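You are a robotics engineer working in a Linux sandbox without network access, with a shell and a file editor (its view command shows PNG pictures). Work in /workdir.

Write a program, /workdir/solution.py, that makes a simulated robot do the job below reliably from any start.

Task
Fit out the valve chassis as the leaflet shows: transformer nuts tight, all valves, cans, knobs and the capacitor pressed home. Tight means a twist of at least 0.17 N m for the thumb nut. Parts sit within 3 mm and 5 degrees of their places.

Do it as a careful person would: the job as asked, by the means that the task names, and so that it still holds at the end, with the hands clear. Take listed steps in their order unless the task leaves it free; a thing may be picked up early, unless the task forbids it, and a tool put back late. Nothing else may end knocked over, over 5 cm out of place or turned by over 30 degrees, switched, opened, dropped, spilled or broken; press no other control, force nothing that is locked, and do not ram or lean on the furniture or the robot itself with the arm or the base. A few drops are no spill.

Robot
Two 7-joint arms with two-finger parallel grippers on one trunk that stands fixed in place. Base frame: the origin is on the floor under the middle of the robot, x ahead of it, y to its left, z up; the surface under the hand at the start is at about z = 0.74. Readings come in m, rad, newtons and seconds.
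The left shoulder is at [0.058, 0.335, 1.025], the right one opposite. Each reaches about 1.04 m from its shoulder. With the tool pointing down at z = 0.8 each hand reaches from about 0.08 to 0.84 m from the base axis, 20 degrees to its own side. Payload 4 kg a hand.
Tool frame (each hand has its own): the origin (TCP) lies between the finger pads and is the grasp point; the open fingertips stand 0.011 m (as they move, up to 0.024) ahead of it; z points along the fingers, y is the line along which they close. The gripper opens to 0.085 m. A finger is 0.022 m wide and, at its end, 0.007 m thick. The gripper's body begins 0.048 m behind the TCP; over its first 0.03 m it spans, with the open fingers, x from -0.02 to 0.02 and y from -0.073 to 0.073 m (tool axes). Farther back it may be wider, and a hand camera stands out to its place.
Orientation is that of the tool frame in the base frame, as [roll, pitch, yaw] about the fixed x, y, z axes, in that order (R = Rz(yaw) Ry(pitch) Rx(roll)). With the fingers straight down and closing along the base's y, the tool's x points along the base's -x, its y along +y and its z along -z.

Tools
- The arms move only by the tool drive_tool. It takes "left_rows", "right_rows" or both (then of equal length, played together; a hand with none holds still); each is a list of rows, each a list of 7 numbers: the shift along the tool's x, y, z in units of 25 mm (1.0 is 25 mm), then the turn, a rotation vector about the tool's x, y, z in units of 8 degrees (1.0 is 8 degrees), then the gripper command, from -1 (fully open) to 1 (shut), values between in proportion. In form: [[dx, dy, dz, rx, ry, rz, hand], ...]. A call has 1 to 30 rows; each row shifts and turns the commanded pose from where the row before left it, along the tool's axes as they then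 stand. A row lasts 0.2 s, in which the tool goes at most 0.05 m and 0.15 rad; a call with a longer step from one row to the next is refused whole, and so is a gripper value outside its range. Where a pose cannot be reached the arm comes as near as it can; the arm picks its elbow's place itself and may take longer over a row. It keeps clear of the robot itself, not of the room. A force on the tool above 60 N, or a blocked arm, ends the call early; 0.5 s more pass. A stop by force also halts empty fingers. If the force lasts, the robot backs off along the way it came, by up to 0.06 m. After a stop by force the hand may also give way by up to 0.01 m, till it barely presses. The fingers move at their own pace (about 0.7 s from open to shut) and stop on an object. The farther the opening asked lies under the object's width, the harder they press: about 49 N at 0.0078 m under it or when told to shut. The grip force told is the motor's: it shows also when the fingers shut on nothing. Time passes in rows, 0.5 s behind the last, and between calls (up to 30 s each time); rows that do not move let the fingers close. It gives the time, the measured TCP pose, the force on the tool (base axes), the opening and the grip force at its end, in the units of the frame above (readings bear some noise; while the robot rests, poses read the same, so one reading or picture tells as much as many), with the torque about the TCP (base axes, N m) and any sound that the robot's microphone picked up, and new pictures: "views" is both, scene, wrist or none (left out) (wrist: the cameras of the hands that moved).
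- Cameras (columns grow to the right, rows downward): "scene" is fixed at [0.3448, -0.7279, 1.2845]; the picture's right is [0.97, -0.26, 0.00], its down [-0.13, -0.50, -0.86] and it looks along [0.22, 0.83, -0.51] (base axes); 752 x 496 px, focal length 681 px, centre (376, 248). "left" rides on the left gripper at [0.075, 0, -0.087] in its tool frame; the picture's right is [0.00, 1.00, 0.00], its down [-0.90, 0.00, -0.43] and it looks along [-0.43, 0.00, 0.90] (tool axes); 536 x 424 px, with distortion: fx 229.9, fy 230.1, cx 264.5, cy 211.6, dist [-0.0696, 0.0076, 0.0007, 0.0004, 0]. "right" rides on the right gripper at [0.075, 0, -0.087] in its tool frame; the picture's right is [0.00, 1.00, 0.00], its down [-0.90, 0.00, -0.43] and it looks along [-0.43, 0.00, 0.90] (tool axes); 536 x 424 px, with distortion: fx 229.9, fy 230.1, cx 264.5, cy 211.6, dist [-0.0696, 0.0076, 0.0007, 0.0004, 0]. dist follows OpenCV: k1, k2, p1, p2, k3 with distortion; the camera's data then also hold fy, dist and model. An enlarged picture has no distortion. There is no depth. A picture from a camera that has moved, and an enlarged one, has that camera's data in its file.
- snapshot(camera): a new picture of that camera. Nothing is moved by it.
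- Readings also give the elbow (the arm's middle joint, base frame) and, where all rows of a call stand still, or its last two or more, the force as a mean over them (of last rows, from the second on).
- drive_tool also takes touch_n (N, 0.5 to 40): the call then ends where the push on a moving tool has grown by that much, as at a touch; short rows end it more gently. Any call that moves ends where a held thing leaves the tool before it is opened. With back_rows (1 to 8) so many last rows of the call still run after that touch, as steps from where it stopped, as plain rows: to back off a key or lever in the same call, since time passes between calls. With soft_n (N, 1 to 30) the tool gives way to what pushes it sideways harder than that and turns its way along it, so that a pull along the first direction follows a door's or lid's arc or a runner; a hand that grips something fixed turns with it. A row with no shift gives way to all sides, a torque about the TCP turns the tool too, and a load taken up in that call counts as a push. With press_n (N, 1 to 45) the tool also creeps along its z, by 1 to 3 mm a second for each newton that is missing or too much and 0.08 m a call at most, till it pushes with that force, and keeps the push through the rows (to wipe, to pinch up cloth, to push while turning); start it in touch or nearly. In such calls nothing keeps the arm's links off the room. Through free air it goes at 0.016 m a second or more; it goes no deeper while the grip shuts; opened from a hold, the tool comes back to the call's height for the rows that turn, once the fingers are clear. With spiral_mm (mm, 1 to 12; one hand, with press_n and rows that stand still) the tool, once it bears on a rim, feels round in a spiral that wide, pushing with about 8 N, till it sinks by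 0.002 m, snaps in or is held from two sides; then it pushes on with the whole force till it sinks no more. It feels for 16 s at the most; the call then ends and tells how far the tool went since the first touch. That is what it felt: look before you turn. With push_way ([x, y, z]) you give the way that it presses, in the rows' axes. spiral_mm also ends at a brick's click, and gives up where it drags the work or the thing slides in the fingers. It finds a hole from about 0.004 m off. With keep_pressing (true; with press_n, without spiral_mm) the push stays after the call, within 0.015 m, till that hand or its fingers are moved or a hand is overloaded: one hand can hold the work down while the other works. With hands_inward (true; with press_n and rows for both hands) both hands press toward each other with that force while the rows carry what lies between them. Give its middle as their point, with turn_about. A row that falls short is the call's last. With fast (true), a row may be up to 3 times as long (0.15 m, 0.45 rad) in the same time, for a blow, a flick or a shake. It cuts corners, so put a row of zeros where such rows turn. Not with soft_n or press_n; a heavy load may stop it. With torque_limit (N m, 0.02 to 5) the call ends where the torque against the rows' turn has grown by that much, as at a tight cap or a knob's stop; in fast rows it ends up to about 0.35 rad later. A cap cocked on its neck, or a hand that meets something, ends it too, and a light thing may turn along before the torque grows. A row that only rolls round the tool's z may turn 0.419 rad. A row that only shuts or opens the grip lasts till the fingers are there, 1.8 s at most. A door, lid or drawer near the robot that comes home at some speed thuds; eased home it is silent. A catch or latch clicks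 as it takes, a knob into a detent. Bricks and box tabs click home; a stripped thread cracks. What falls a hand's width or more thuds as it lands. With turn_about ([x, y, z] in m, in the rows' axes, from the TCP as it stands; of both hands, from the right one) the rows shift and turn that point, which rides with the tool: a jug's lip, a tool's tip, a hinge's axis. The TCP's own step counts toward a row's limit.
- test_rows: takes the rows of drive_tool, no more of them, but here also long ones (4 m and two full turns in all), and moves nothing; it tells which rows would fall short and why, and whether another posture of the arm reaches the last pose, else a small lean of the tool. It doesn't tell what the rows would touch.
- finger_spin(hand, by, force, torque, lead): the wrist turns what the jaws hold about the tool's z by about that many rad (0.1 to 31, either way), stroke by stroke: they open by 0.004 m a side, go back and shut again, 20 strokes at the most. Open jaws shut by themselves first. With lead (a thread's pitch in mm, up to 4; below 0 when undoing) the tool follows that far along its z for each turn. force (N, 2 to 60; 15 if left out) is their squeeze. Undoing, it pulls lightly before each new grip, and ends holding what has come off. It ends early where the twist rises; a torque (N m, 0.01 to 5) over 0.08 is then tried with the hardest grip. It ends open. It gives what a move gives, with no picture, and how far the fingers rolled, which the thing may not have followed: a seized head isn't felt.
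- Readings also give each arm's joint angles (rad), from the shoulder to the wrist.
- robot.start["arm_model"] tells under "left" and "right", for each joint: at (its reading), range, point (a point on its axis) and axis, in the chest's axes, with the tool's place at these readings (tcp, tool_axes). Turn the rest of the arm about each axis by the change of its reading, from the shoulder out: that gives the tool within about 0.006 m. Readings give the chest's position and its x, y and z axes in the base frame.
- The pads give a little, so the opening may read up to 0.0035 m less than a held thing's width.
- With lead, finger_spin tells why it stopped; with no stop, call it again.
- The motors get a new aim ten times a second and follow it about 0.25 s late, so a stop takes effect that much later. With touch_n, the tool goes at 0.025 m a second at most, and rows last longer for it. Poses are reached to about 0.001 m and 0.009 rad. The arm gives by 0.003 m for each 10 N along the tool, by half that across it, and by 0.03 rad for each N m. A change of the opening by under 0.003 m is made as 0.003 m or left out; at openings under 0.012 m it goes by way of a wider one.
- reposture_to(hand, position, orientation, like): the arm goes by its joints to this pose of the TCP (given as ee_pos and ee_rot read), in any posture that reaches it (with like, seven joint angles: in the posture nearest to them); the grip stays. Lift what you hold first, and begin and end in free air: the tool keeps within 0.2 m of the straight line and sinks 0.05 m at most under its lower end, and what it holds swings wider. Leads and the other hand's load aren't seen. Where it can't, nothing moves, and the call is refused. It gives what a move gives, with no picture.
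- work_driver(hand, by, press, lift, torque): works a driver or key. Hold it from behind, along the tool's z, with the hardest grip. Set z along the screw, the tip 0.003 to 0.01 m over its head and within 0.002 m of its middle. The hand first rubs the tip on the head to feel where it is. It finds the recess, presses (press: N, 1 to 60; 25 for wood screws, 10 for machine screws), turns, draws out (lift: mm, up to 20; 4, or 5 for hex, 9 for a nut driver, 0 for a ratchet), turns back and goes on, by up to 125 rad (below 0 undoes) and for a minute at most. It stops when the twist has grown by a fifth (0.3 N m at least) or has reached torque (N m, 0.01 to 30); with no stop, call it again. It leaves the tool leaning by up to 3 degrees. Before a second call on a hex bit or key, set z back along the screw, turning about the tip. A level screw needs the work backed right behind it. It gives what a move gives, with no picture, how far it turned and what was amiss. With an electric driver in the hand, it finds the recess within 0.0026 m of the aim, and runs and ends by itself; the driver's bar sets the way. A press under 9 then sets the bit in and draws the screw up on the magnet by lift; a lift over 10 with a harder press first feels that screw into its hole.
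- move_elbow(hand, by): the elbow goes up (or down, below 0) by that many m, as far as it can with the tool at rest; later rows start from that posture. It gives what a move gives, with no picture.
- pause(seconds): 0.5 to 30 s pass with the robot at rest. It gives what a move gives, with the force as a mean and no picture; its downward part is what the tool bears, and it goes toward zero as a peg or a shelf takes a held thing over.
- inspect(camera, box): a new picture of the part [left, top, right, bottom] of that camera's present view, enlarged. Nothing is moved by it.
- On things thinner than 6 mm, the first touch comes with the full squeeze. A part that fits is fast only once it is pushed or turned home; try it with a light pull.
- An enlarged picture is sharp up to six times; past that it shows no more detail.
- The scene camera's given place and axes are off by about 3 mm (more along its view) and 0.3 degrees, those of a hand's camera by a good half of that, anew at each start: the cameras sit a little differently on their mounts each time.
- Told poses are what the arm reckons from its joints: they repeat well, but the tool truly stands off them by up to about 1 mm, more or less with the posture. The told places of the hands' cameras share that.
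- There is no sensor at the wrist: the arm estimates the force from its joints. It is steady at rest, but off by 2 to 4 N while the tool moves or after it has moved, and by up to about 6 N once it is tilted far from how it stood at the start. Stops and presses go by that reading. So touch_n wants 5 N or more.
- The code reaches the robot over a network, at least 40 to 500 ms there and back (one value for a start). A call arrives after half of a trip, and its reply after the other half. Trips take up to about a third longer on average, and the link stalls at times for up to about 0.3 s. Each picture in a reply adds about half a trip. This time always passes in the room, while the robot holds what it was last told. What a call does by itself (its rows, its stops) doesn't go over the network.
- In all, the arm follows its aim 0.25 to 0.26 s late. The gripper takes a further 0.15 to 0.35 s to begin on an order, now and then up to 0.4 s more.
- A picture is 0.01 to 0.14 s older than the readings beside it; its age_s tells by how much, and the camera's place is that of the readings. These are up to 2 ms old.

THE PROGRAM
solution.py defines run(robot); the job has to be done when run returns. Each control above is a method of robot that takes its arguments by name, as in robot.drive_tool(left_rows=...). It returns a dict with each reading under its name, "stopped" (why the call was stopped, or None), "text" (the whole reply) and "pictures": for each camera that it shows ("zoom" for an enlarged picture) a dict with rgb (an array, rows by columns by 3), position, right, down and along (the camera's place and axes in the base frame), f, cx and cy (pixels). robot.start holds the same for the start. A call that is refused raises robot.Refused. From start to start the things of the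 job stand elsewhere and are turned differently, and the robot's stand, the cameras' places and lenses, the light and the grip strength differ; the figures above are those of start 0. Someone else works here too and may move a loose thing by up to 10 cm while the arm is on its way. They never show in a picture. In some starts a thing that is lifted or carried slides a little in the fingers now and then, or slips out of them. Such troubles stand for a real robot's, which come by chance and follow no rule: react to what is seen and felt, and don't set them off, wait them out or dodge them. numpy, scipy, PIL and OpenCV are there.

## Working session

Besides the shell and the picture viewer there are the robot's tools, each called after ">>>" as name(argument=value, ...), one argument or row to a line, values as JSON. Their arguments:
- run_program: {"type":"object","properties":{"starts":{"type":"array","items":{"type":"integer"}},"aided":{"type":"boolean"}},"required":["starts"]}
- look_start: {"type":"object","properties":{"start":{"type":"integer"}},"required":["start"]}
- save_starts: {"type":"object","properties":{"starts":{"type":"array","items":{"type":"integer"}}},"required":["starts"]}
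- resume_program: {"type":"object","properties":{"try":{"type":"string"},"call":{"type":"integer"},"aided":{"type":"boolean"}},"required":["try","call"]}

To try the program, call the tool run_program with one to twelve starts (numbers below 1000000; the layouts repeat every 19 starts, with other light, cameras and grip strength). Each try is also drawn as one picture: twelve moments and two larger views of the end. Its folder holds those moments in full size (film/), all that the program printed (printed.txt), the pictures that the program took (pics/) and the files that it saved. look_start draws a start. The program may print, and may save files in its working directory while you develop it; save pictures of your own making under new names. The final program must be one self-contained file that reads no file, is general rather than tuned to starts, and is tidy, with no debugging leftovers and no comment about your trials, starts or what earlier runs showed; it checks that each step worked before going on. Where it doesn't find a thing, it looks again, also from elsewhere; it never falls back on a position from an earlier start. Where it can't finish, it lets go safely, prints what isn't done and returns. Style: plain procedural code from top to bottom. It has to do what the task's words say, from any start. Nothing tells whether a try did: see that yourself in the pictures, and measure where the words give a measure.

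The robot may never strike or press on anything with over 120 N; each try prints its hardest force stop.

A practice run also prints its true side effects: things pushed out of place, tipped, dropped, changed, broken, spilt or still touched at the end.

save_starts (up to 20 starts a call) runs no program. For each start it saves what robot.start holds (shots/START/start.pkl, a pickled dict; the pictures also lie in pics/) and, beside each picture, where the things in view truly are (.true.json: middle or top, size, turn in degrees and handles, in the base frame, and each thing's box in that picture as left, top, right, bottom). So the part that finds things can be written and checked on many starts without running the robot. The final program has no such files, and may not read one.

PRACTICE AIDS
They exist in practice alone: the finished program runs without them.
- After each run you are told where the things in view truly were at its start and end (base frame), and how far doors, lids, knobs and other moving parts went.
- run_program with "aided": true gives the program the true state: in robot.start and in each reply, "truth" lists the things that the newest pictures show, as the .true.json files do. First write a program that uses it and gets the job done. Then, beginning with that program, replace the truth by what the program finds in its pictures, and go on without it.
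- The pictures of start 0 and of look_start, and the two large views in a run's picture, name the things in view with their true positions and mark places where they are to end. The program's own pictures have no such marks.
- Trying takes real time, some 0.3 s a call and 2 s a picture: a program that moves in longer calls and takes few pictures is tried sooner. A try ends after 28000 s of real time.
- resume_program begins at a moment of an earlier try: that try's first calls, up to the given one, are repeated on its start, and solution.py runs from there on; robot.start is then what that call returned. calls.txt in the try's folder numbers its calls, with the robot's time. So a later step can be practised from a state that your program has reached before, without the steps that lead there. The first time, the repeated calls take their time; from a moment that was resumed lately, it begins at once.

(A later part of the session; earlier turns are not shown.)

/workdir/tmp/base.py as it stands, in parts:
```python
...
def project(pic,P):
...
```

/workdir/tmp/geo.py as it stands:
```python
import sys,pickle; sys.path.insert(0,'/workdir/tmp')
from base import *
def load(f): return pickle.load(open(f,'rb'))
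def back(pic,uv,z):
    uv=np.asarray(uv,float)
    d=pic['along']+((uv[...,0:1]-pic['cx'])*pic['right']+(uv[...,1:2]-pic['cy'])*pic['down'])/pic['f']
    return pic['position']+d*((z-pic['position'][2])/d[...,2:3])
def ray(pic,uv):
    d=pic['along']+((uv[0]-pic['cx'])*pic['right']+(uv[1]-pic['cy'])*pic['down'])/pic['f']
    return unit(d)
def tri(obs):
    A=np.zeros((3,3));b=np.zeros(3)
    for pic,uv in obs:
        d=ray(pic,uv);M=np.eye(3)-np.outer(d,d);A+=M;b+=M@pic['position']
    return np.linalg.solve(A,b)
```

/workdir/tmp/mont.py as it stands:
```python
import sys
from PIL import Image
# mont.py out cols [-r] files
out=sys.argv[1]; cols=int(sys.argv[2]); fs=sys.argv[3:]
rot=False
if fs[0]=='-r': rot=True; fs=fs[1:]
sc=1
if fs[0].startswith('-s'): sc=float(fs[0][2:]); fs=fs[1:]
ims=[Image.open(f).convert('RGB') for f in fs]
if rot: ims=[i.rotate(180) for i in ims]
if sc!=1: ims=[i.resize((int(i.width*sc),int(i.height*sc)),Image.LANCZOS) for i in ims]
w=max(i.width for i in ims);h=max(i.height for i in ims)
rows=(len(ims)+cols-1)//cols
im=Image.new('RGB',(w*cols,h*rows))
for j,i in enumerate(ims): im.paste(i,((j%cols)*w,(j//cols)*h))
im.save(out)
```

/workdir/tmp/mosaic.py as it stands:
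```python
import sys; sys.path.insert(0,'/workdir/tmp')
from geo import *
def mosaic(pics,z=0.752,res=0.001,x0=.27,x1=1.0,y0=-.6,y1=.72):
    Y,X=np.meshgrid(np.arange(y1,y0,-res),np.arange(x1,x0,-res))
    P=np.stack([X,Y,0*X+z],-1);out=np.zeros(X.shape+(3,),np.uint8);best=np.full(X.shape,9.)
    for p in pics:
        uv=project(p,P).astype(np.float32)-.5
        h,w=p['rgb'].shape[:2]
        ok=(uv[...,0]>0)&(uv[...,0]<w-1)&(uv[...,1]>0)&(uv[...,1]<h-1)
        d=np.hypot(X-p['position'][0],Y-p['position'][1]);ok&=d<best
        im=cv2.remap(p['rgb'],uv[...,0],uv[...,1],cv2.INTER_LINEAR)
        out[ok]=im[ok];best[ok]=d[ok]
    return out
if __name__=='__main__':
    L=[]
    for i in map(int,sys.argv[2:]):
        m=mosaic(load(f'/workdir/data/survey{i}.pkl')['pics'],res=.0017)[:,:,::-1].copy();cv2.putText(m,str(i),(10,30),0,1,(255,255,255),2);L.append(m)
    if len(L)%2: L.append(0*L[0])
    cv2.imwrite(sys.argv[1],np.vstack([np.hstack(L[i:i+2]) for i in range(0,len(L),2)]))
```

View /workdir/tmp/a.png

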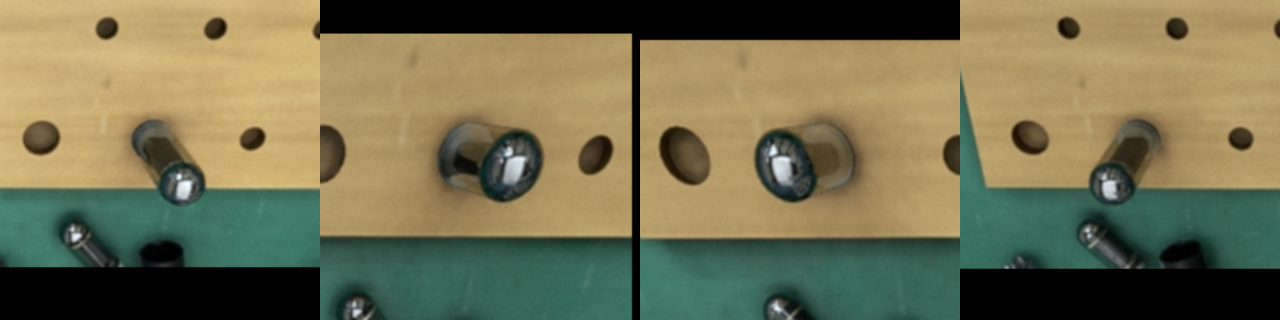

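```bash
cd /workdir; mkdir -p src exp
cat > src/10_head.py <<'E'
"""Fit out the valve chassis in the leaflet's order."""
from types import SimpleNamespace

import cv2
import numpy as np
from scipy.ndimage import map_coordinates
from scipy.optimize import least_squares
from scipy.spatial.transform import Rotation

HANDS = ("left", "right")
OTHER = {"left": "right", "right": "left"}
SIDE = {"left": 1.0, "right": -1.0}
UP = np.array([0.0, 0.0, 1.0])
DOWN = np.diag([-1.0, 1.0, -1.0])
FULL_OPEN = 0.085
CAMERA_AT = np.array([0.075, 0.0, -0.087])
WRIST_BACK = 0.3095


class Trouble(Exception):
    """A step did not work out as it should."""


# ---------------------------------------------------------------- geometry

def unit(v):
    v = np.asarray(v, float)
    return v / np.linalg.norm(v)


def turn(vector):
    """Rotation matrix of a rotation vector."""
    x, y, z = vector
    angle = np.sqrt(x * x + y * y + z * z)
    if angle < 1e-12:
        return np.eye(3)
    k = np.array([[0, -z, y], [z, 0, -x], [-y, x, 0]]) / angle
    return np.eye(3) + np.sin(angle) * k + (1 - np.cos(angle)) * k @ k


def turn_vector(matrix):
    return Rotation.from_matrix(matrix).as_rotvec()


def yawed(angle):
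    return turn([0.0, 0.0, angle])


def heading(angle):
    return np.array([np.cos(angle), np.sin(angle), 0.0])


def wrapped(angle):
    return (angle + np.pi) % (2 * np.pi) - np.pi


def swing(a, b):
    """Rotation vector of the shortest turn from direction a to direction b."""
    axis = np.cross(a, b)
    size = np.linalg.norm(axis)
    return axis * (np.arctan2(size, a @ b) / size) if size > 1e-9 else np.zeros(3)


def tool_axes(camera_side, pointing):
    """Tool orientation with the fingers along `pointing` and the camera toward `camera_side`."""
    z = unit(pointing)
    x = unit(camera_side - z * (camera_side @ z))
    return np.column_stack([x, np.cross(z, x), z])


def tip_ahead(opening):
    """How far the fingertips stand ahead of the TCP at this opening."""
    return np.sqrt(0.0575 ** 2 - (opening / 2 - 0.0057) ** 2) - 0.033

E
cat > src/20_arm.py <<'E'

# ---------------------------------------------------------------- arms

def pose_of(job, hand):
    return np.array(job.now[hand + "_ee_pos"]), Rotation.from_euler("xyz", job.now[hand + "_ee_rot"]).as_matrix()


def joints_of(job, hand):
    return np.array(job.now[hand + "_joint angles"])


def forward(arm, joints):
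    """TCP pose, and each joint's axis and point, at these joint angles (base frame)."""
    rotation, shift = np.eye(3), arm.chest
    axes, points = [], []
    for axis, point, angle in zip(arm.axes, arm.points, joints - arm.at):
        axes.append(rotation @ axis)
        points.append(rotation @ point + shift)
        rotation = rotation @ turn(axis * angle)
        shift = points[-1] - rotation @ point
    return rotation @ arm.tcp + shift, rotation @ arm.tool, np.array(axes), np.array(points)


def read_arm(start, hand):
    model = start["arm_model"][hand]
    return SimpleNamespace(
        chest=np.array(start["chest position"]), at=np.array(model["at"]), limits=np.array(model["range"])[:, 1],
        axes=np.array([unit(a) for a in model["axis"]]), points=np.array(model["point"]), tcp=np.array(model["tcp"]),
        tool=Rotation.from_matrix(np.array(model["tool_axes"]).T).as_matrix(),
        shoulder=np.array(start["chest position"]) + model["point"][1])

E
cat > exp/e1.py <<'E'
import pickle
def gcmd(w): return float(np.clip(1-2*w/0.085,-1,1))
def rows_to(p0,R0,p1,R1,g,step=0.045,tn=0.14):
    rv=turn_vector(R0.T@R1)
    n=int(max(1,np.ceil(np.linalg.norm(p1-p0)/step),np.ceil(np.linalg.norm(rv)/tn)))
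    rows=[];R=R0
    for i in range(n):
        rows.append([float(x) for x in list(R.T@(p1-p0)/n/0.025)+list(rv/n/np.radians(8))+[g]]);R=R@turn(rv/n)
    return rows
def move(job,h,p,R,w,step=0.045,**kw):
    rows=rows_to(*pose_of(job,h),np.array(p,float),R,gcmd(w),step)
    for i in range(0,len(rows),30):
        job.now=r=job.robot.drive_tool(**{h+'_rows':rows[i:i+30]},views='none',**kw)
        if r['stopped']: print('STOP',r['stopped']); break
    q,Q=pose_of(job,h)
    print(h,'t',r['time_s'],'err',np.round((q-p)*1000,1),np.round(turn_vector(Q@R.T)*1000,1),'F',r[h+'_force'],'w',r[h+'_width'],r[h+'_grip_force'],'q',np.round(r[h+'_joint angles'],2),'elb',np.round(r[h+'_elbow'],2), [k for k in r if k not in job.robot.start and 'allow' not in k and k!='truth'])
    return r
def save(r,name):
    for k,p in r['pictures'].items():
        cv2.imwrite(name+'.png',p['rgb'][:,:,::-1]);pickle.dump(p,open(name+'.pkl','wb'))
def run(robot):
    np.set_printoptions(suppress=True,linewidth=200)
    job=SimpleNamespace(robot=robot,now=robot.start)
    move(job,'left',[.45,.3,1.05],DOWN,.085)
    c=np.array([.492,-.157,.7495]);a=heading(np.radians(144-90))
    R=tool_axes(-a,-UP)
    r=robot.test_rows(right_rows=[[0,0,0,0,0,20,-1],[0,0,0,0,0,20,-1],[-20,0,0,0,0,0,-1]]);print({k:v for k,v in r.items() if k!='truth'})
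    move(job,'right',c+[0,0,.1],R,.032)
    for k in range(3): move(job,'right',c+[0,0,.1],R,.032)
    save(robot.snapshot(camera='right'),'pre')
    g=c-a*.0165+[0,0,.016]
    move(job,'right',g+[0,0,.025],R,.032)
    move(job,'right',g,R,.032,touch_n=8)
    move(job,'right',g,R,0)
    move(job,'right',g+[0,0,.15],R,0)
    save(robot.snapshot(camera='right'),'held')
    H=np.array([.42,-.1,.92]);A=unit([0,1,1]);Z=unit([0,1,-1])
    move(job,'right',H-Z*.016,tool_axes(-A,Z),0)
    Rv=tool_axes(np.array([-1.,0,0]),-A)
    move(job,'left',H+A*.12,Rv,.035)
    move(job,'left',H+A*.08,Rv,.035)
    save(robot.snapshot(camera='left'),'l1')
    for d in (.06,.05,.044,.039): r=move(job,'left',H+A*d,Rv,.035,touch_n=8)
    print(r['text'])
    save(robot.snapshot(camera='left'),'l2');save(robot.snapshot(camera='right'),'r2');save(robot.inspect(camera='scene',box=[200,100,500,300]),'s2')
    r=move(job,'left',H+A*.039,Rv,0);print(r['text'])
    r=move(job,'right',H-Z*.016,tool_axes(-A,Z),.04)
    r=move(job,'right',H-Z*.07,tool_axes(-A,Z),.04)
    save(robot.snapshot(camera='left'),'l3');save(robot.snapshot(camera='right'),'r3')
    move(job,'right',[.42,-.35,1.0],DOWN,.04)
E
cat > build.sh <<'E'
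#!/bin/bash
cd /workdir
if [ -n "$1" ]; then cat $(ls src/*.py | grep -v 90_run) "$@" > solution.py; else cat src/*.py > solution.py; fi
python3 -m py_compile solution.py
E
chmod +x build.sh; ./build.sh exp/e1.py; python3 - <<'E'
import sys; sys.path.insert(0,'/workdir')
from solution import *
import pickle
np.set_printoptions(precision=4,suppress=True)
s=pickle.load(open('/workdir/shots/0/start.pkl','rb'))
for p in pickle.load(open('/workdir/data/survey0.pkl','rb'))['pics'][:8]:
    f=forward(read_arm(s,p['hand']),np.array(p['q']));print(p['hand'],f[0]-p['pose'][0],turn_vector(f[1]@p['pose'][1].T),np.array(p['q']),f[3][3])
E
```

```text
right [-0.0003  0.0003  0.0001] [-0.0017 -0.     -0.0001] [-0.977  0.414 -0.993  1.649  0.361  1.276  3.058] [ 0.1452 -0.4708  1.4123]
left [ 0.0002 -0.0007  0.0003] [ 0.0001 -0.0014 -0.0017] [-0.033  0.367 -0.625  1.592  0.222  1.255  2.512] [0.2073 0.3416 1.419 ]
right [ 0.0001 -0.0001  0.    ] [ 0.0001 -0.0001 -0.0016] [-0.588  0.805 -0.944  1.025  0.623  1.567  2.964] [ 0.3051 -0.5028  1.3203]
left [-0.0004  0.0003 -0.0004] [ 0.0007  0.0016 -0.0008] [ 0.07   0.744 -0.541  0.953  0.358  1.524  2.639] [0.3424 0.3166 1.3367]
right [ 0.0001  0.0004 -0.0003] [0.0007 0.0002 0.0007] [-0.374  1.012 -1.019  0.517  0.853  1.613  3.068] [ 0.3865 -0.467   1.2526]
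left [0.0006 0.0006 0.0001] [ 0.0003 -0.0006  0.0008] [ 0.182  0.983 -0.469  0.398  0.473  1.604  2.787] [0.404  0.273  1.2606]
right [0.0002 0.0009 0.0004] [ 0.0002 -0.0006  0.001 ] [-0.075  0.984 -0.976  0.572  0.871  1.588  2.747] [ 0.406  -0.3641  1.2623]
left [ 0.0003  0.0002 -0.0004] [0.0013 0.0004 0.0001] [-0.197  0.887 -0.522  0.628  0.412  1.473  3.042] [0.3767 0.3997 1.2932]
```

>>> run_program(
  starts=[0],
  aided=true,
)

```text
start 0: the program ran to its end; ended at 34 s after 29 calls; force stops 0; side effects: vc small2 is still touched; picture: runs/008_start0/film.png
truly, at the start (base frame, m): valve chassis middle [0.501, 0.113, 0.785], turned -25.0 degrees; mains transformer middle [0.465, 0.385, 0.758], turned 105.0 degrees; small valve middle [0.691, -0.149, 0.749], turned -67.0 degrees; small valve middle [0.557, -0.062, 0.749], turned -121.0 degrees; small valve middle [0.492, -0.157, 0.749], turned 144.0 degrees; tall valve middle [0.636, -0.053, 0.751], turned 53.0 degrees; tall valve middle [0.769, 0.176, 0.751], turned -60.0 degrees; tall valve middle [0.749, -0.289, 0.751], turned 79.0 degrees; large valve middle [0.707, -0.202, 0.755], turned -34.0 degrees; copper coil can middle [0.594, 0.305, 0.753], turned -7.0 degrees; copper coil can middle [0.527, 0.346, 0.753], turned -176.0 degrees; smoothing capacitor middle [0.688, 0.335, 0.755], turned 72.0 degrees; screening can middle [0.755, -0.054, 0.753], turned 115.0 degrees; screening can middle [0.824, -0.148, 0.753], turned -110.0 degrees; screening can middle [0.724, 0.049, 0.753], turned 45.0 degrees; control knob middle [0.821, 0.428, 0.749], turned -37.0 degrees
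truly, at the end (base frame, m): valve chassis middle [0.501, 0.113, 0.785], turned -25.0 degrees; mains transformer middle [0.465, 0.385, 0.758], turned 105.0 degrees; small valve middle [0.691, -0.149, 0.749], turned -67.0 degrees; small valve middle [0.557, -0.062, 0.749], turned -121.0 degrees; small valve middle [0.422, -0.092, 0.929], turned -122.0 degrees; tall valve middle [0.636, -0.053, 0.751], turned 53.0 degrees; tall valve middle [0.769, 0.176, 0.751], turned -60.0 degrees; tall valve middle [0.749, -0.289, 0.751], turned 79.0 degrees; large valve middle [0.707, -0.202, 0.755], turned -34.0 degrees; smoothing capacitor middle [0.688, 0.335, 0.755], turned 72.0 degrees; screening can middle [0.755, -0.054, 0.753], turned 115.0 degrees; screening can middle [0.824, -0.148, 0.753], turned -110.0 degrees; screening can middle [0.724, 0.049, 0.753], turned 45.0 degrees; control knob middle [0.821, 0.428, 0.749], turned -37.0 degrees; thumb nut middle [0.722, 0.194, 0.747], turned -153.0 degrees; valve block middle [0.603, -0.196, 0.747], turned -92.0 degrees
05  1.9  -0.07  0.35  2.66] elb [0.33 0.4  1.34] []
left t 24.4 err [ 0.4  0.3 -0.1] [-5.2  1.   5.6] F [-0.4, 0.9, -0.8] w 0.0351 0.0 q [-0.21  0.74 -1.05  1.91 -0.07  0.32  2.66] elb [0.33 0.4  1.34] []
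time_s: 24.4
left_ee_pos: [0.4204, -0.0721, 0.9475]
left_ee_rot: [-2.351, -0.001, -3.136]
left_force: [-0.4, 0.9, -0.8]
left_wrist_torque: [-0.33, 0.24, 0.04]
left_width: 0.0351
left_grip_force: 0.0
left_joint angles: [-0.206, 0.745, -1.051, 1.909, -0.073, 0.325, 2.656]
left_elbow: [0.3332, 0.3959, 1.338]
right_ee_pos: [0.4222, -0.1145, 0.9303]
right_ee_rot: [3.12, 0.745, -1.616]
right_force: [-1.7, 0.1, 1.5]
right_wrist_torque: [-0.13, -0.18, -0.14]
right_width: 0.0181
right_grip_force: 48.9
right_joint angles: [-0.202, 1.979, -2.766, 2.073, 1.511, 2.049, 3.056]
right_elbow: [0.4359, -0.4251, 0.86]
left joints allow a turn about the tool's z of: [1.571, -6.283]
chest position: [0.0001, 0.0001, 1.0249]
chest axes: [[1.0, 0.0, 0.0], [0.0, 1.0, 0.0], [0.0, 0.0, 1.0]]
left t 26.9 err [ 0.6  0.1 -0.3] [ 5.8 -2.  -1.6] F [2.8, 2.9, -1.0] w 0.0189 48.3 q [-0.2   0.74 -1.04  1.9  -0.07  0.34  2.65] elb [0.33 0.39 1.34] []
time_s: 26.9
left_ee_pos: [0.4206, -0.0723, 0.9473]
left_ee_rot: [-2.362, 0.002, 3.14]
left_force: [2.8, 2.9, -1.0]
left_wrist_torque: [-0.24, 0.39, 0.0]
left_width: 0.0189
left_grip_force: 48.3
left_joint angles: [-0.197, 0.738, -1.042, 1.901, -0.068, 0.339, 2.653]
left_elbow: [0.3321, 0.3929, 1.3399]
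right_ee_pos: [0.4219, -0.115, 0.9303]
right_ee_rot: [3.122, 0.745, -1.616]
right_force: [-2.3, -2.1, 1.8]
right_wrist_torque: [-0.08, -0.2, -0.09]
right_width: 0.0181
right_grip_force: 49.3
right_joint angles: [-0.202, 1.977, -2.766, 2.073, 1.51, 2.051, 3.054]
right_elbow: [0.4359, -0.4251, 0.86]
left joints allow a turn about the tool's z of: [1.571, -6.283]
chest position: [0.0001, 0.0001, 1.0249]
chest axes: [[1.0, 0.0, 0.0], [0.0, 1.0, 0.0], [0.0, 0.0, 1.0]]
right t 28.3 err [ 0.2 -3.3 -0.9] [-31.2  11.8 -27.3] F [-1.4, -1.1, 1.0] w 0.0405 0.1 q [-0.21  1.98 -2.77  2.08  1.51  2.04  3.06] elb [ 0.44 -0.43  0.86] ['right hand out of reach, approached as far as the arm can']
right t 29.4 err [ -2.2  12.6 -12.1] [-13.3   7.7 -16.8] F [-0.9, 1.1, 1.0] w 0.0405 0.0 q [-0.26  1.93 -2.81  2.05  1.42  2.05  3.05] elb [ 0.44 -0.45  0.88] ['right hand out of reach, approached as far as the arm can']
right t 33.5 err [ 1.7 -0.3 -0.3] [3.6 4.  1.6] F [-0.7, -0.3, 0.1] w 0.0405 0.0 q [-0.91  1.02 -1.92  1.78  0.94  1.74  2.11] elb [ 0.27 -0.62  1.25] []
```

```bash
cd /workdir; d=runs/008_start0; head -22 $d/printed.txt | cut -c1-700; python3 tmp/mont.py tmp/a.png 3 $d/{pre,held,l1,l2,r2,l3,r3}.png; python3 -c "
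from PIL import Image
a=Image.open('tmp/a.png');a.paste(Image.open('$d/s2.png').resize((643,424)),(536,848));a.save('tmp/a.png')"
```

```text
left t 1.3 err [ 0.2 -0.3  0.1] [-0.6  2.  -0.4] F [0.3, -0.4, -0.5] w 0.0853 0.1 q [-0.38  0.26 -0.58  1.6   0.14  1.34  2.92] elb [0.15 0.37 1.43] []
{'stopped': None, 'text': 'right hand would fall short: row 3 (row 3: joint 4, 6 at its end (1 is at the shoulder); short by 0.26 m and 0.0 rad; no clear posture reaches the last pose from here)', 'right hand would fall short': 'row 3 (row 3: joint 4, 6 at its end (1 is at the shoulder); short by 0.26 m and 0.0 rad; no clear posture reaches the last pose from here)', 'pictures': {}}
right t 3.7 err [ 0.4  0.2 -0.2] [4.9 3.4 2.1] F [-1.7, -0.7, -0.5] w 0.0316 0.1 q [-0.23  0.87 -1.05  1.7   0.84  1.09  2.99] elb [ 0.37 -0.41  1.3 ] []
right t 4.7 err [ 0.2 -0.7  0.3] [-6.7 -5.8  0.1] F [-0.6, 0.1, -1.0] w 0.0316 0.0 q [-0.22  0.86 -1.04  1.71  0.85  1.09  2.98] elb [ 0.37 -0.41  1.3 ] []
right t 5.6 err [-0.5  0.5  0.4] [ 4.2 -1.1  0.1] F [-1.0, -1.1, -1.6] w 0.0316 0.1 q [-0.23  0.87 -1.05  1.7   0.84  1.08  2.99] elb [ 0.37 -0.41  1.3 ] []
right t 6.7 err [ 0.4  0.  -0.4] [-3.5  2.   0.1] F [-1.5, -0.6, -1.2] w 0.0316 0.1 q [-0.22  0.87 -1.04  1.7   0.84  1.09  2.99] elb [ 0.37 -0.41  1.3 ] []
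right t 8.2 err [-1.   0.5 -0. ] [ 2.7  3.7 -1.9] F [-1.8, -0.4, 0.2] w 0.0316 0.1 q [-0.22  0.94 -0.96  1.8   0.94  0.95  2.91] elb [ 0.39 -0.41  1.28] []
right t 9.9 err [ 0.1 -1.   0.1] [-0.5 -4.1 -1.9] F [-1.4, 0.0, -1.6] w 0.0316 0.1 q [-0.2   0.97 -0.92  1.82  1.    0.9   2.88] elb [ 0.4  -0.41  1.27] []
right t 11.3 err [0.6 0.5 0.5] [-0.5 -4.1 -1.9] F [-1.3, 0.3, -1.8] w 0.0181 48.7 q [-0.2   0.97 -0.92  1.82  1.    0.9   2.88] elb [ 0.4  -0.41  1.27] []
right t 12.9 err [ 0.6 -0.5  0.5] [2.1 2.9 0.1] F [0.0, -0.7, -2.8] w 0.0181 49.0 q [-0.34  0.84 -1.26  1.66  0.83  1.28  3.  ] elb [ 0.35 -0.44  1.31] []
right t 16.1 err [ 1.7 -4.1 -1.1] [-38.   15.7 -32.9] F [-2.1, -0.6, 1.5] w 0.0181 49.2 q [-0.2   1.98 -2.77  2.08  1.51  2.05  3.05] elb [ 0.43 -0.43  0.86] ['right hand out of reach, approached as far as the arm can']
left t 18.4 err [-0.9  0.5 -0.5] [ 6.8 -5.  -0.6] F [1.0, 0.9, -1.0] w 0.0351 0.0 q [-0.44  0.62 -1.17  1.9  -0.18  0.53  2.76] elb [0.27 0.44 1.37] []
left t 19.4 err [ 0.5 -0.2 -0.2] [-5.2  4.  -5.6] F [0.3, 2.2, -1.0] w 0.0351 0.0 q [-0.33  0.7  -1.13  1.9  -0.1   0.43  2.69] elb [0.31 0.42 1.35] []
left t 21.3 err [-0.4 -0.  -0. ] [-5.2  2.   2.6] F [0.7, 0.1, -0.2] w 0.0351 0.0 q [-0.27  0.72 -1.09  1.91 -0.09  0.37  2.67] elb [0.32 0.41 1.35] []
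left t 22.4 err [ 0.1  0.1 -0.6] [3.8 0.  3.6] F [1.6, 1.4, -0.3] w 0.0351 0.1 q [-0.23  0.72 -1.06  1.91 -0.08  0.36  2.66] elb [0.32 0.4  1.34] []
left t 23.4 err [-0.1 -0.5  1. ] [ 3.8 -0.  -5.6] F [-0.8, 1.4, 0.2] w 0.0351 0.2 q [-0.21  0.73 -1.05  1.9  -0.07  0.35  2.66] elb [0.33 0.4  1.34] []
left t 24.4 err [ 0.4  0.3 -0.1] [-5.2  1.   5.6] F [-0.4, 0.9, -0.8] w 0.0351 0.0 q [-0.21  0.74 -1.05  1.91 -0.07  0.32  2.66] elb [0.33 0.4  1.34] []
time_s: 24.4
left_ee_pos: [0.4204, -0.0721, 0.9475]
left_ee_rot: [-2.351, -0.001, -3.136]
left_force: [-0.4, 0.9, -0.8]
left_wrist_torque: [-0.33, 0.24, 0.04]
```

View /workdir/tmp/a.png

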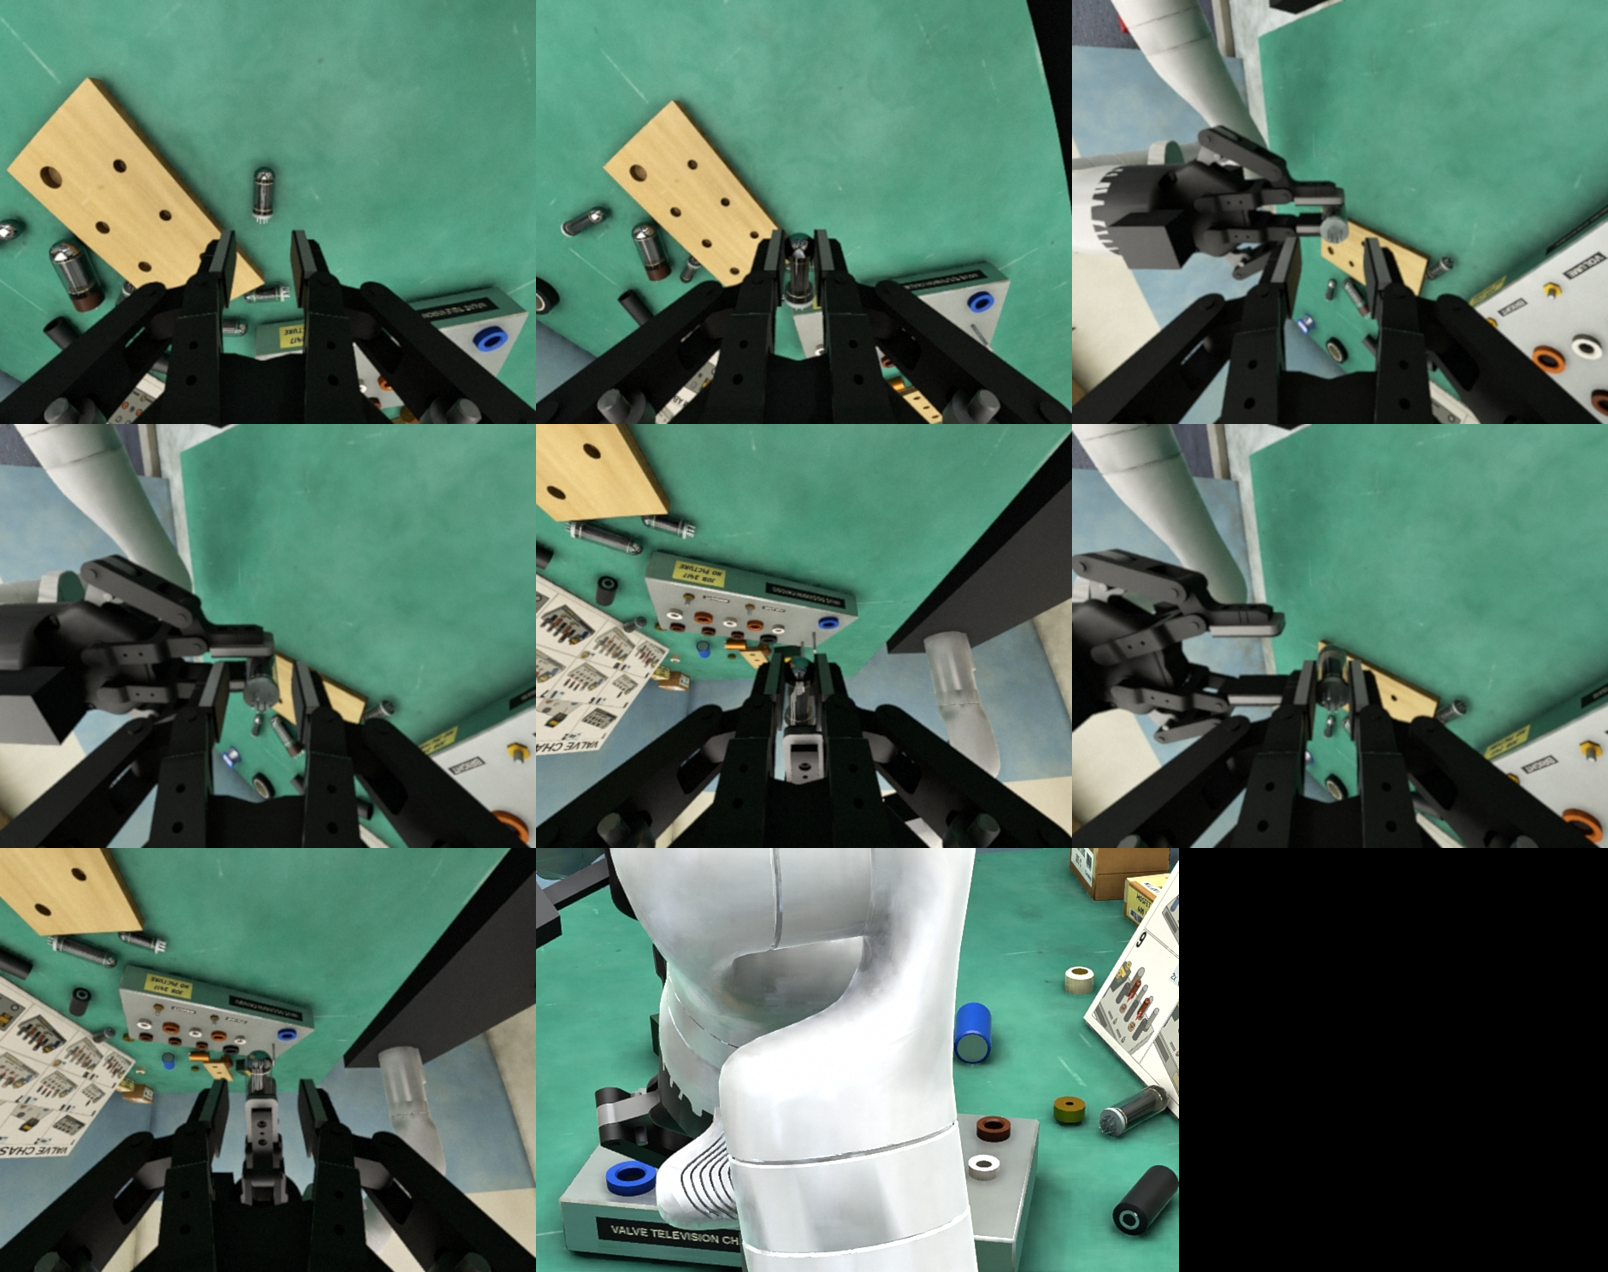

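```bash
cd /workdir
cat > src/20_arm.py <<'E'

# ---------------------------------------------------------------- arms

def pose_of(job, hand):
    return np.array(job.now[hand + "_ee_pos"]), Rotation.from_euler("xyz", job.now[hand + "_ee_rot"]).as_matrix()


def posture(job, hand, position, axes, elbow=None):
    """Stretch, wrist bend, wrist roll and elbow of an arm at a pose; the elbow is uppermost unless given."""
    shoulder = job.shoulder[hand]
    wrist = position - WRIST_BACK * axes[:, 2]
    stretch = np.linalg.norm(wrist - shoulder)
    if elbow is None:
        line = (wrist - shoulder) / stretch
        span = np.clip(stretch, 0.12, UPPER_ARM + FOREARM - 1e-4)
        along = (UPPER_ARM ** 2 - FOREARM ** 2 + span ** 2) / (2 * span)
        elbow = shoulder + along * line + np.sqrt(UPPER_ARM ** 2 - along ** 2) * unit(UP - line * line[2])
    forearm = axes.T @ unit(wrist - elbow)
    return stretch, np.arccos(np.clip(forearm[2], -1, 1)), np.arctan2(-forearm[1], forearm[0]), elbow


def strain(job, hand, position, axes):
    """0 for an easy pose, growing toward the arm's limits; above 1 the pose is not to be used."""
    stretch, bend, roll, _ = posture(job, hand, position, axes)
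    return max(0.0, (stretch - 0.68) / (MAX_STRETCH - 0.68), (0.36 - stretch) / 0.06, (bend - 1.7) / 0.25,
               (0.7 - bend) / 0.35, (abs(roll) - 2.4) / 0.45)


def path_between(job, hand, start, goal, roll=None):
    """Poses, a row apart, from start to goal, turning the way round that the wrist allows."""
    (p0, axes0), (p1, axes1) = start, goal
    lean = swing(axes0[:, 2], axes1[:, 2])
    twist = turn_vector((turn(lean) @ axes0).T @ axes1)[2]
    wrist0, wrist1 = p0 - WRIST_BACK * axes0[:, 2], p1 - WRIST_BACK * axes1[:, 2]

    def at(share, twist):
        axes = turn(lean * share) @ axes0 @ yawed(twist * share)
        return wrist0 + (wrist1 - wrist0) * share + WRIST_BACK * axes[:, 2], axes

    rolls = np.unwrap([posture(job, hand, *at(share, twist))[2] for share in np.linspace(0, 1, 9)])
    if roll is not None:
        rolls += 2 * np.pi * np.round((roll - rolls[0]) / (2 * np.pi))
    if abs(twist) > 0.2 or np.linalg.norm(p1 - p0) > 0.15:
        twist -= 2 * np.pi * np.round(rolls[-1] / (2 * np.pi))
    length = np.linalg.norm(wrist1 - wrist0) + WRIST_BACK * np.linalg.norm(lean)
    count = int(np.ceil(max(length / 0.047, np.hypot(np.linalg.norm(lean), twist) / 0.14, 1)))
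    return [at((i + 1) / count, twist) for i in range(count)]


def wrist_roll(job, hand):
    return SIDE[hand] * job.now[hand + "_joint angles"][6]


def rows_along(start, poses, opening):
    grip = float(np.clip(1 - 2 * opening / FULL_OPEN, -1, 1))
    rows = []
    position, axes = start
    for next_position, next_axes in poses:
        shift = axes.T @ (next_position - position) / 0.025
        spin = turn_vector(axes.T @ next_axes) / np.radians(8)
        rows.append([float(value) for value in (*shift, *spin, grip)])
        position, axes = next_position, next_axes
    return rows


def drive(job, paths, **options):
    """Run one hand, or both together, through lists of poses. Tells why they stopped early, if they did."""
    count = max(len(poses) for poses in paths.values())
    paths = {hand: poses + poses[-1:] * (count - len(poses)) for hand, poses in paths.items()}
    starts = {hand: pose_of(job, hand) for hand in paths}
    rows = {hand: rows_along(starts[hand], poses, job.opening[hand]) for hand, poses in paths.items()}
    for first in range(0, count, 30):
        job.now = job.robot.drive_tool(**{hand + "_rows": rows[hand][first:first + 30] for hand in paths},
                                       views="none", **options)
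        if job.now["stopped"]:
            break
    return job.now["stopped"]


def glide(job, hand, position, axes=None, step=0.04, **options):
    """A short straight move."""
    p0, axes0 = pose_of(job, hand)
    spin = np.zeros(3) if axes is None else turn_vector(axes @ axes0.T)
    count = int(np.ceil(max(np.linalg.norm(position - p0) / step, np.linalg.norm(spin) / 0.13, 1)))
    shares = np.arange(1, count + 1) / count
    return drive(job, {hand: [(p0 + (position - p0) * s, turn(spin * s) @ axes0) for s in shares]}, **options)


def set_grip(job, hand, opening):
    job.opening[hand] = opening
    drive(job, {hand: [pose_of(job, hand)]})
    return job.now[hand + "_width"]

E
sed -i 's/^WRIST_BACK = 0.3095/UPPER_ARM, FOREARM, WRIST_BACK = 0.4208, 0.3143, 0.3095\nMAX_STRETCH = 0.728/' src/10_head.py
cat > exp/util.py <<'E'
import pickle
np.set_printoptions(suppress=True,linewidth=200,precision=4)
def mkjob(robot):
    s=robot.start
    return SimpleNamespace(robot=robot,now=s,opening={h:(s[h+'_width'] if s[h+'_grip_force']<5 else 0) for h in HANDS},shoulder={'left':np.array([.058,.335,1.025]),'right':np.array([.058,-.335,1.025])})
def rep(job,h,tag='',p=None,R=None):
    r=job.now;q,Q=pose_of(job,h)
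    print(tag,h,'t',r['time_s'],'p',q,*(() if p is None else ('err',np.round((q-p)*1000,1),np.round(turn_vector(Q@R.T)*1000,1))),'F',r[h+'_force'],'w',r[h+'_width'],r[h+'_grip_force'],'q',np.round(r[h+'_joint angles'],2),r['stopped'], {k:r[k] for k in r if k not in BASE and 'allow' not in k})
BASE={'stopped','text','time_s','truth','pictures','chest position','chest axes'}|{h+k for h in HANDS for k in ('_ee_pos','_ee_rot','_force','_wrist_torque','_width','_grip_force','_joint angles','_elbow')}
def go(job,h,p,R,w=None,tag='go'):
    if w is not None: job.opening[h]=w
    p=np.array(p,float)
    drive(job,{h:path_between(job,h,pose_of(job,h),(p,R),wrist_roll(job,h))});rep(job,h,tag,p,R)
def save(r,name):
    for k,p in r['pictures'].items():
        cv2.imwrite(name+'.png',p['rgb'][:,:,::-1]);pickle.dump(p,open(name+'.pkl','wb'))
E
cat > exp/e2.py <<'E'
def run(robot):
    job=mkjob(robot)
    for h in HANDS: print(posture(job,h,*pose_of(job,h),np.array(job.now[h+'_elbow'])),wrist_roll(job,h))
    for obs,sub in (('left','right'),('right','left')):
        s=SIDE[obs]
        go(job,sub,[.5,-.35*s,1.0],tool_axes(heading(0),-UP),.03)
        R=tool_axes(UP,unit([0,-s,-.05]))
        go(job,obs,np.array([.5,.25*s,1.1])-R@CAMERA_AT,R,.085)
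        for k,a in enumerate((0,90,-90)):
            go(job,sub,[.5,-.15*s,1.0],tool_axes(heading(np.radians(a)),-UP),.03)
            r=robot.inspect(camera=obs,box=[160,30,370,196]);r['pictures']['zoom']['pose']=pose_of(job,sub);save(r,f'{sub}{k}')
        go(job,obs,[.5,.35*s,1.0],tool_axes(heading(0),-UP),.03)
E
./build.sh exp/util.py exp/e2.py
```

```text
(no output)
```

>>> run_program(
  starts=[0],
  aided=true,
)

```text
start 0: the program ran to its end; ended at 49 s after 18 calls; force stops 0; side effects: none; picture: runs/009_start0/film.png
truly, at the start (base frame, m): valve chassis middle [0.501, 0.113, 0.785], turned -25.0 degrees; mains transformer middle [0.465, 0.385, 0.758], turned 105.0 degrees; small valve middle [0.691, -0.149, 0.749], turned -67.0 degrees; small valve middle [0.557, -0.062, 0.749], turned -121.0 degrees; small valve middle [0.492, -0.157, 0.749], turned 144.0 degrees; tall valve middle [0.636, -0.053, 0.751], turned 53.0 degrees; tall valve middle [0.769, 0.176, 0.751], turned -60.0 degrees; tall valve middle [0.749, -0.289, 0.751], turned 79.0 degrees; large valve middle [0.707, -0.202, 0.755], turned -34.0 degrees; copper coil can middle [0.594, 0.305, 0.753], turned -7.0 degrees; copper coil can middle [0.527, 0.346, 0.753], turned -176.0 degrees; smoothing capacitor middle [0.688, 0.335, 0.755], turned 72.0 degrees; screening can middle [0.755, -0.054, 0.753], turned 115.0 degrees; screening can middle [0.824, -0.148, 0.753], turned -110.0 degrees; screening can middle [0.724, 0.049, 0.753], turned 45.0 degrees; control knob middle [0.821, 0.428, 0.749], turned -37.0 degrees
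truly, at the end (base frame, m): valve chassis middle [0.501, 0.113, 0.785], turned -25.0 degrees; mains transformer middle [0.465, 0.385, 0.758], turned 105.0 degrees; small valve middle [0.691, -0.149, 0.749], turned -67.0 degrees; small valve middle [0.557, -0.062, 0.749], turned -121.0 degrees; small valve middle [0.492, -0.157, 0.749], turned 144.0 degrees; tall valve middle [0.636, -0.053, 0.751], turned 53.0 degrees; tall valve middle [0.769, 0.176, 0.751], turned -60.0 degrees; tall valve middle [0.749, -0.289, 0.751], turned 79.0 degrees; large valve middle [0.707, -0.202, 0.755], turned -34.0 degrees; copper coil can middle [0.594, 0.305, 0.753], turned -7.0 degrees; copper coil can middle [0.527, 0.346, 0.753], turned -176.0 degrees; smoothing capacitor middle [0.688, 0.335, 0.755], turned 72.0 degrees; screening can middle [0.755, -0.054, 0.753], turned 115.0 degrees; screening can middle [0.824, -0.148, 0.753], turned -110.0 degrees; control knob middle [0.821, 0.428, 0.749], turned -37.0 degrees; control knob middle [0.587, 0.595, 0.749], turned 124.0 degrees
(np.float64(0.5296572841610303), np.float64(1.336913363547541), np.float64(2.811692797002907), array([0.18  , 0.3731, 1.426 ])) 2.833
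(np.float64(0.5463787390421051), np.float64(1.4378586334499952), np.float64(-2.4726717294735643), array([ 0.1861, -0.3541,  1.426 ])) -2.494
go right t 5.3 p [ 0.5001 -0.3505  1.    ] err [ 0.1 -0.5  0. ] [ 5.6 -0.  -5. ] F [-1.6, 0.6, 0.5] w 0.03 0.1 q [-0.09  0.36 -0.05  1.57  0.01  1.22  0.03] None {}
go left t 9.8 p [0.5002 0.1678 1.0204] err [ 0.2  0.9 -0.3] [-1.2 -0.1 -3.6] F [0.3, 0.6, -0.9] w 0.0853 0.1 q [-0.76  0.98 -0.71  1.78 -0.96  1.24  2.43] None {}
go right t 12.3 p [ 0.5003 -0.1511  0.9984] err [ 0.3 -1.1 -1.6] [ 1.6  2.  -2. ] F [-1.3, -1.3, -0.6] w 0.03 0.1 q [ 0.3   0.44 -0.12  1.45  0.05  1.25 -0.43] None {}
go right t 16.5 p [ 0.4999 -0.1489  0.9999] err [-0.1  1.1 -0.1] [-2.  -6.6  0.2] F [-2.2, -0.5, -1.0] w 0.03 0.1 q [ 0.09  0.48 -0.47  1.44  0.22  1.27  0.99] None {}
go right t 22.2 p [ 0.4994 -0.149   0.9995] err [-0.6  1.  -0.5] [-4.   3.6 -2.2] F [-0.2, -0.1, 0.8] w 0.03 0.0 q [ 0.55  0.44  0.24  1.46 -0.1   1.26 -1.87] None {}
go left t 26.9 p [0.4996 0.3503 1.0011] err [-0.4  0.3  1.1] [-1.6 -4.   5. ] F [0.2, 0.5, 0.9] w 0.0297 0.1 q [ 0.04  0.35  0.13  1.58 -0.05  1.21  0.09] None {}
go left t 27.8 p [0.4999 0.3498 0.9994] err [-0.1 -0.2 -0.6] [ 1.6  5.  -5. ] F [0.6, 1.3, 0.2] w 0.0297 0.0 q [ 0.04  0.36  0.13  1.57 -0.04  1.22  0.1 ] None {}
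go right t 33.6 p [ 0.4999 -0.1671  1.0208] err [-0.1 -0.2  0.1] [ 3.2 -0.4 -1.4] F [-1.5, -0.6, 5.2] w 0.0853 0.0 q [-0.96  1.24 -1.15  1.78 -0.58  0.94  2.11] None {}
go left t 35.3 p [0.5002 0.1486 0.9993] err [ 0.2 -1.4 -0.7] [5.6 0.  4. ] F [-0.2, 2.0, -0.3] w 0.0297 0.1 q [ 0.42  0.44  0.04  1.45 -0.01  1.26 -0.38] None {}
go left t 38.8 p [0.5005 0.1511 1.0007] err [0.5 1.1 0.7] [-5.   1.6  3.2] F [-0.5, 1.9, -0.4] w 0.0297 0.1 q [ 0.63  0.44  0.38  1.46 -0.17  1.27 -1.8 ] None {}
go left t 44.5 p [0.4998 0.1499 1.0009] err [-0.2 -0.1  0.9] [-2.  -6.6 -5.2] F [0.4, 1.4, 0.4] w 0.0297 0.0 q [ 0.2   0.45 -0.29  1.45  0.13  1.26  1.07] None {}
go right t 49.0 p [ 0.5008 -0.3498  1.0017] err [0.8 0.2 1.7] [-1.6 -2.  -4. ] F [0.0, 1.4, -1.3] w 0.0297 0.0 q [-0.16  0.36 -0.17  1.56  0.06  1.22 -0.02] None {}
```

```bash
cd /workdir; python3 - <<'E'
import sys; sys.path.insert(0,'/workdir/tmp')
from geo import *
L=[]
for n in ('right0','right1','right2','left0','left1','left2'):
    p=load(f'runs/009_start0/{n}.pkl');P,R=p['pose']
    ax=0 if n[-1]=='0' else 1
    U,Z=np.meshgrid(np.arange(-.13,.13,.0005),np.arange(-.22,.04,.0005))
    uv=project(p,P+U[...,None]*R[:,ax]+Z[...,None]*R[:,2]).astype(np.float32)-.5
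    im=cv2.remap(p['rgb'],uv[...,0],uv[...,1],cv2.INTER_LINEAR)[:,:,::-1]
    im=(255*(im/255)**.6).astype(np.uint8).copy()
    for k in range(-12,13,2):
        x=int((k*.01+.13)/.0005);cv2.line(im,(x,0),(x,520),(0,0,255) if k==0 else (0,200,255),1);cv2.putText(im,str(k),(x+2,515),0,.35,(0,0,255))
    for k in range(-20,4,2):
        y=int((k*.01+.22)/.0005);cv2.line(im,(0,y),(520,y),(0,0,255) if k==0 else (0,200,255),1);cv2.putText(im,str(k),(2,y-2),0,.35,(0,0,255))
    L.append(im)
cv2.imwrite('tmp/a.png',np.vstack([np.hstack(L[:3]),np.hstack(L[3:])]))
E
```

```text
(no output)
```

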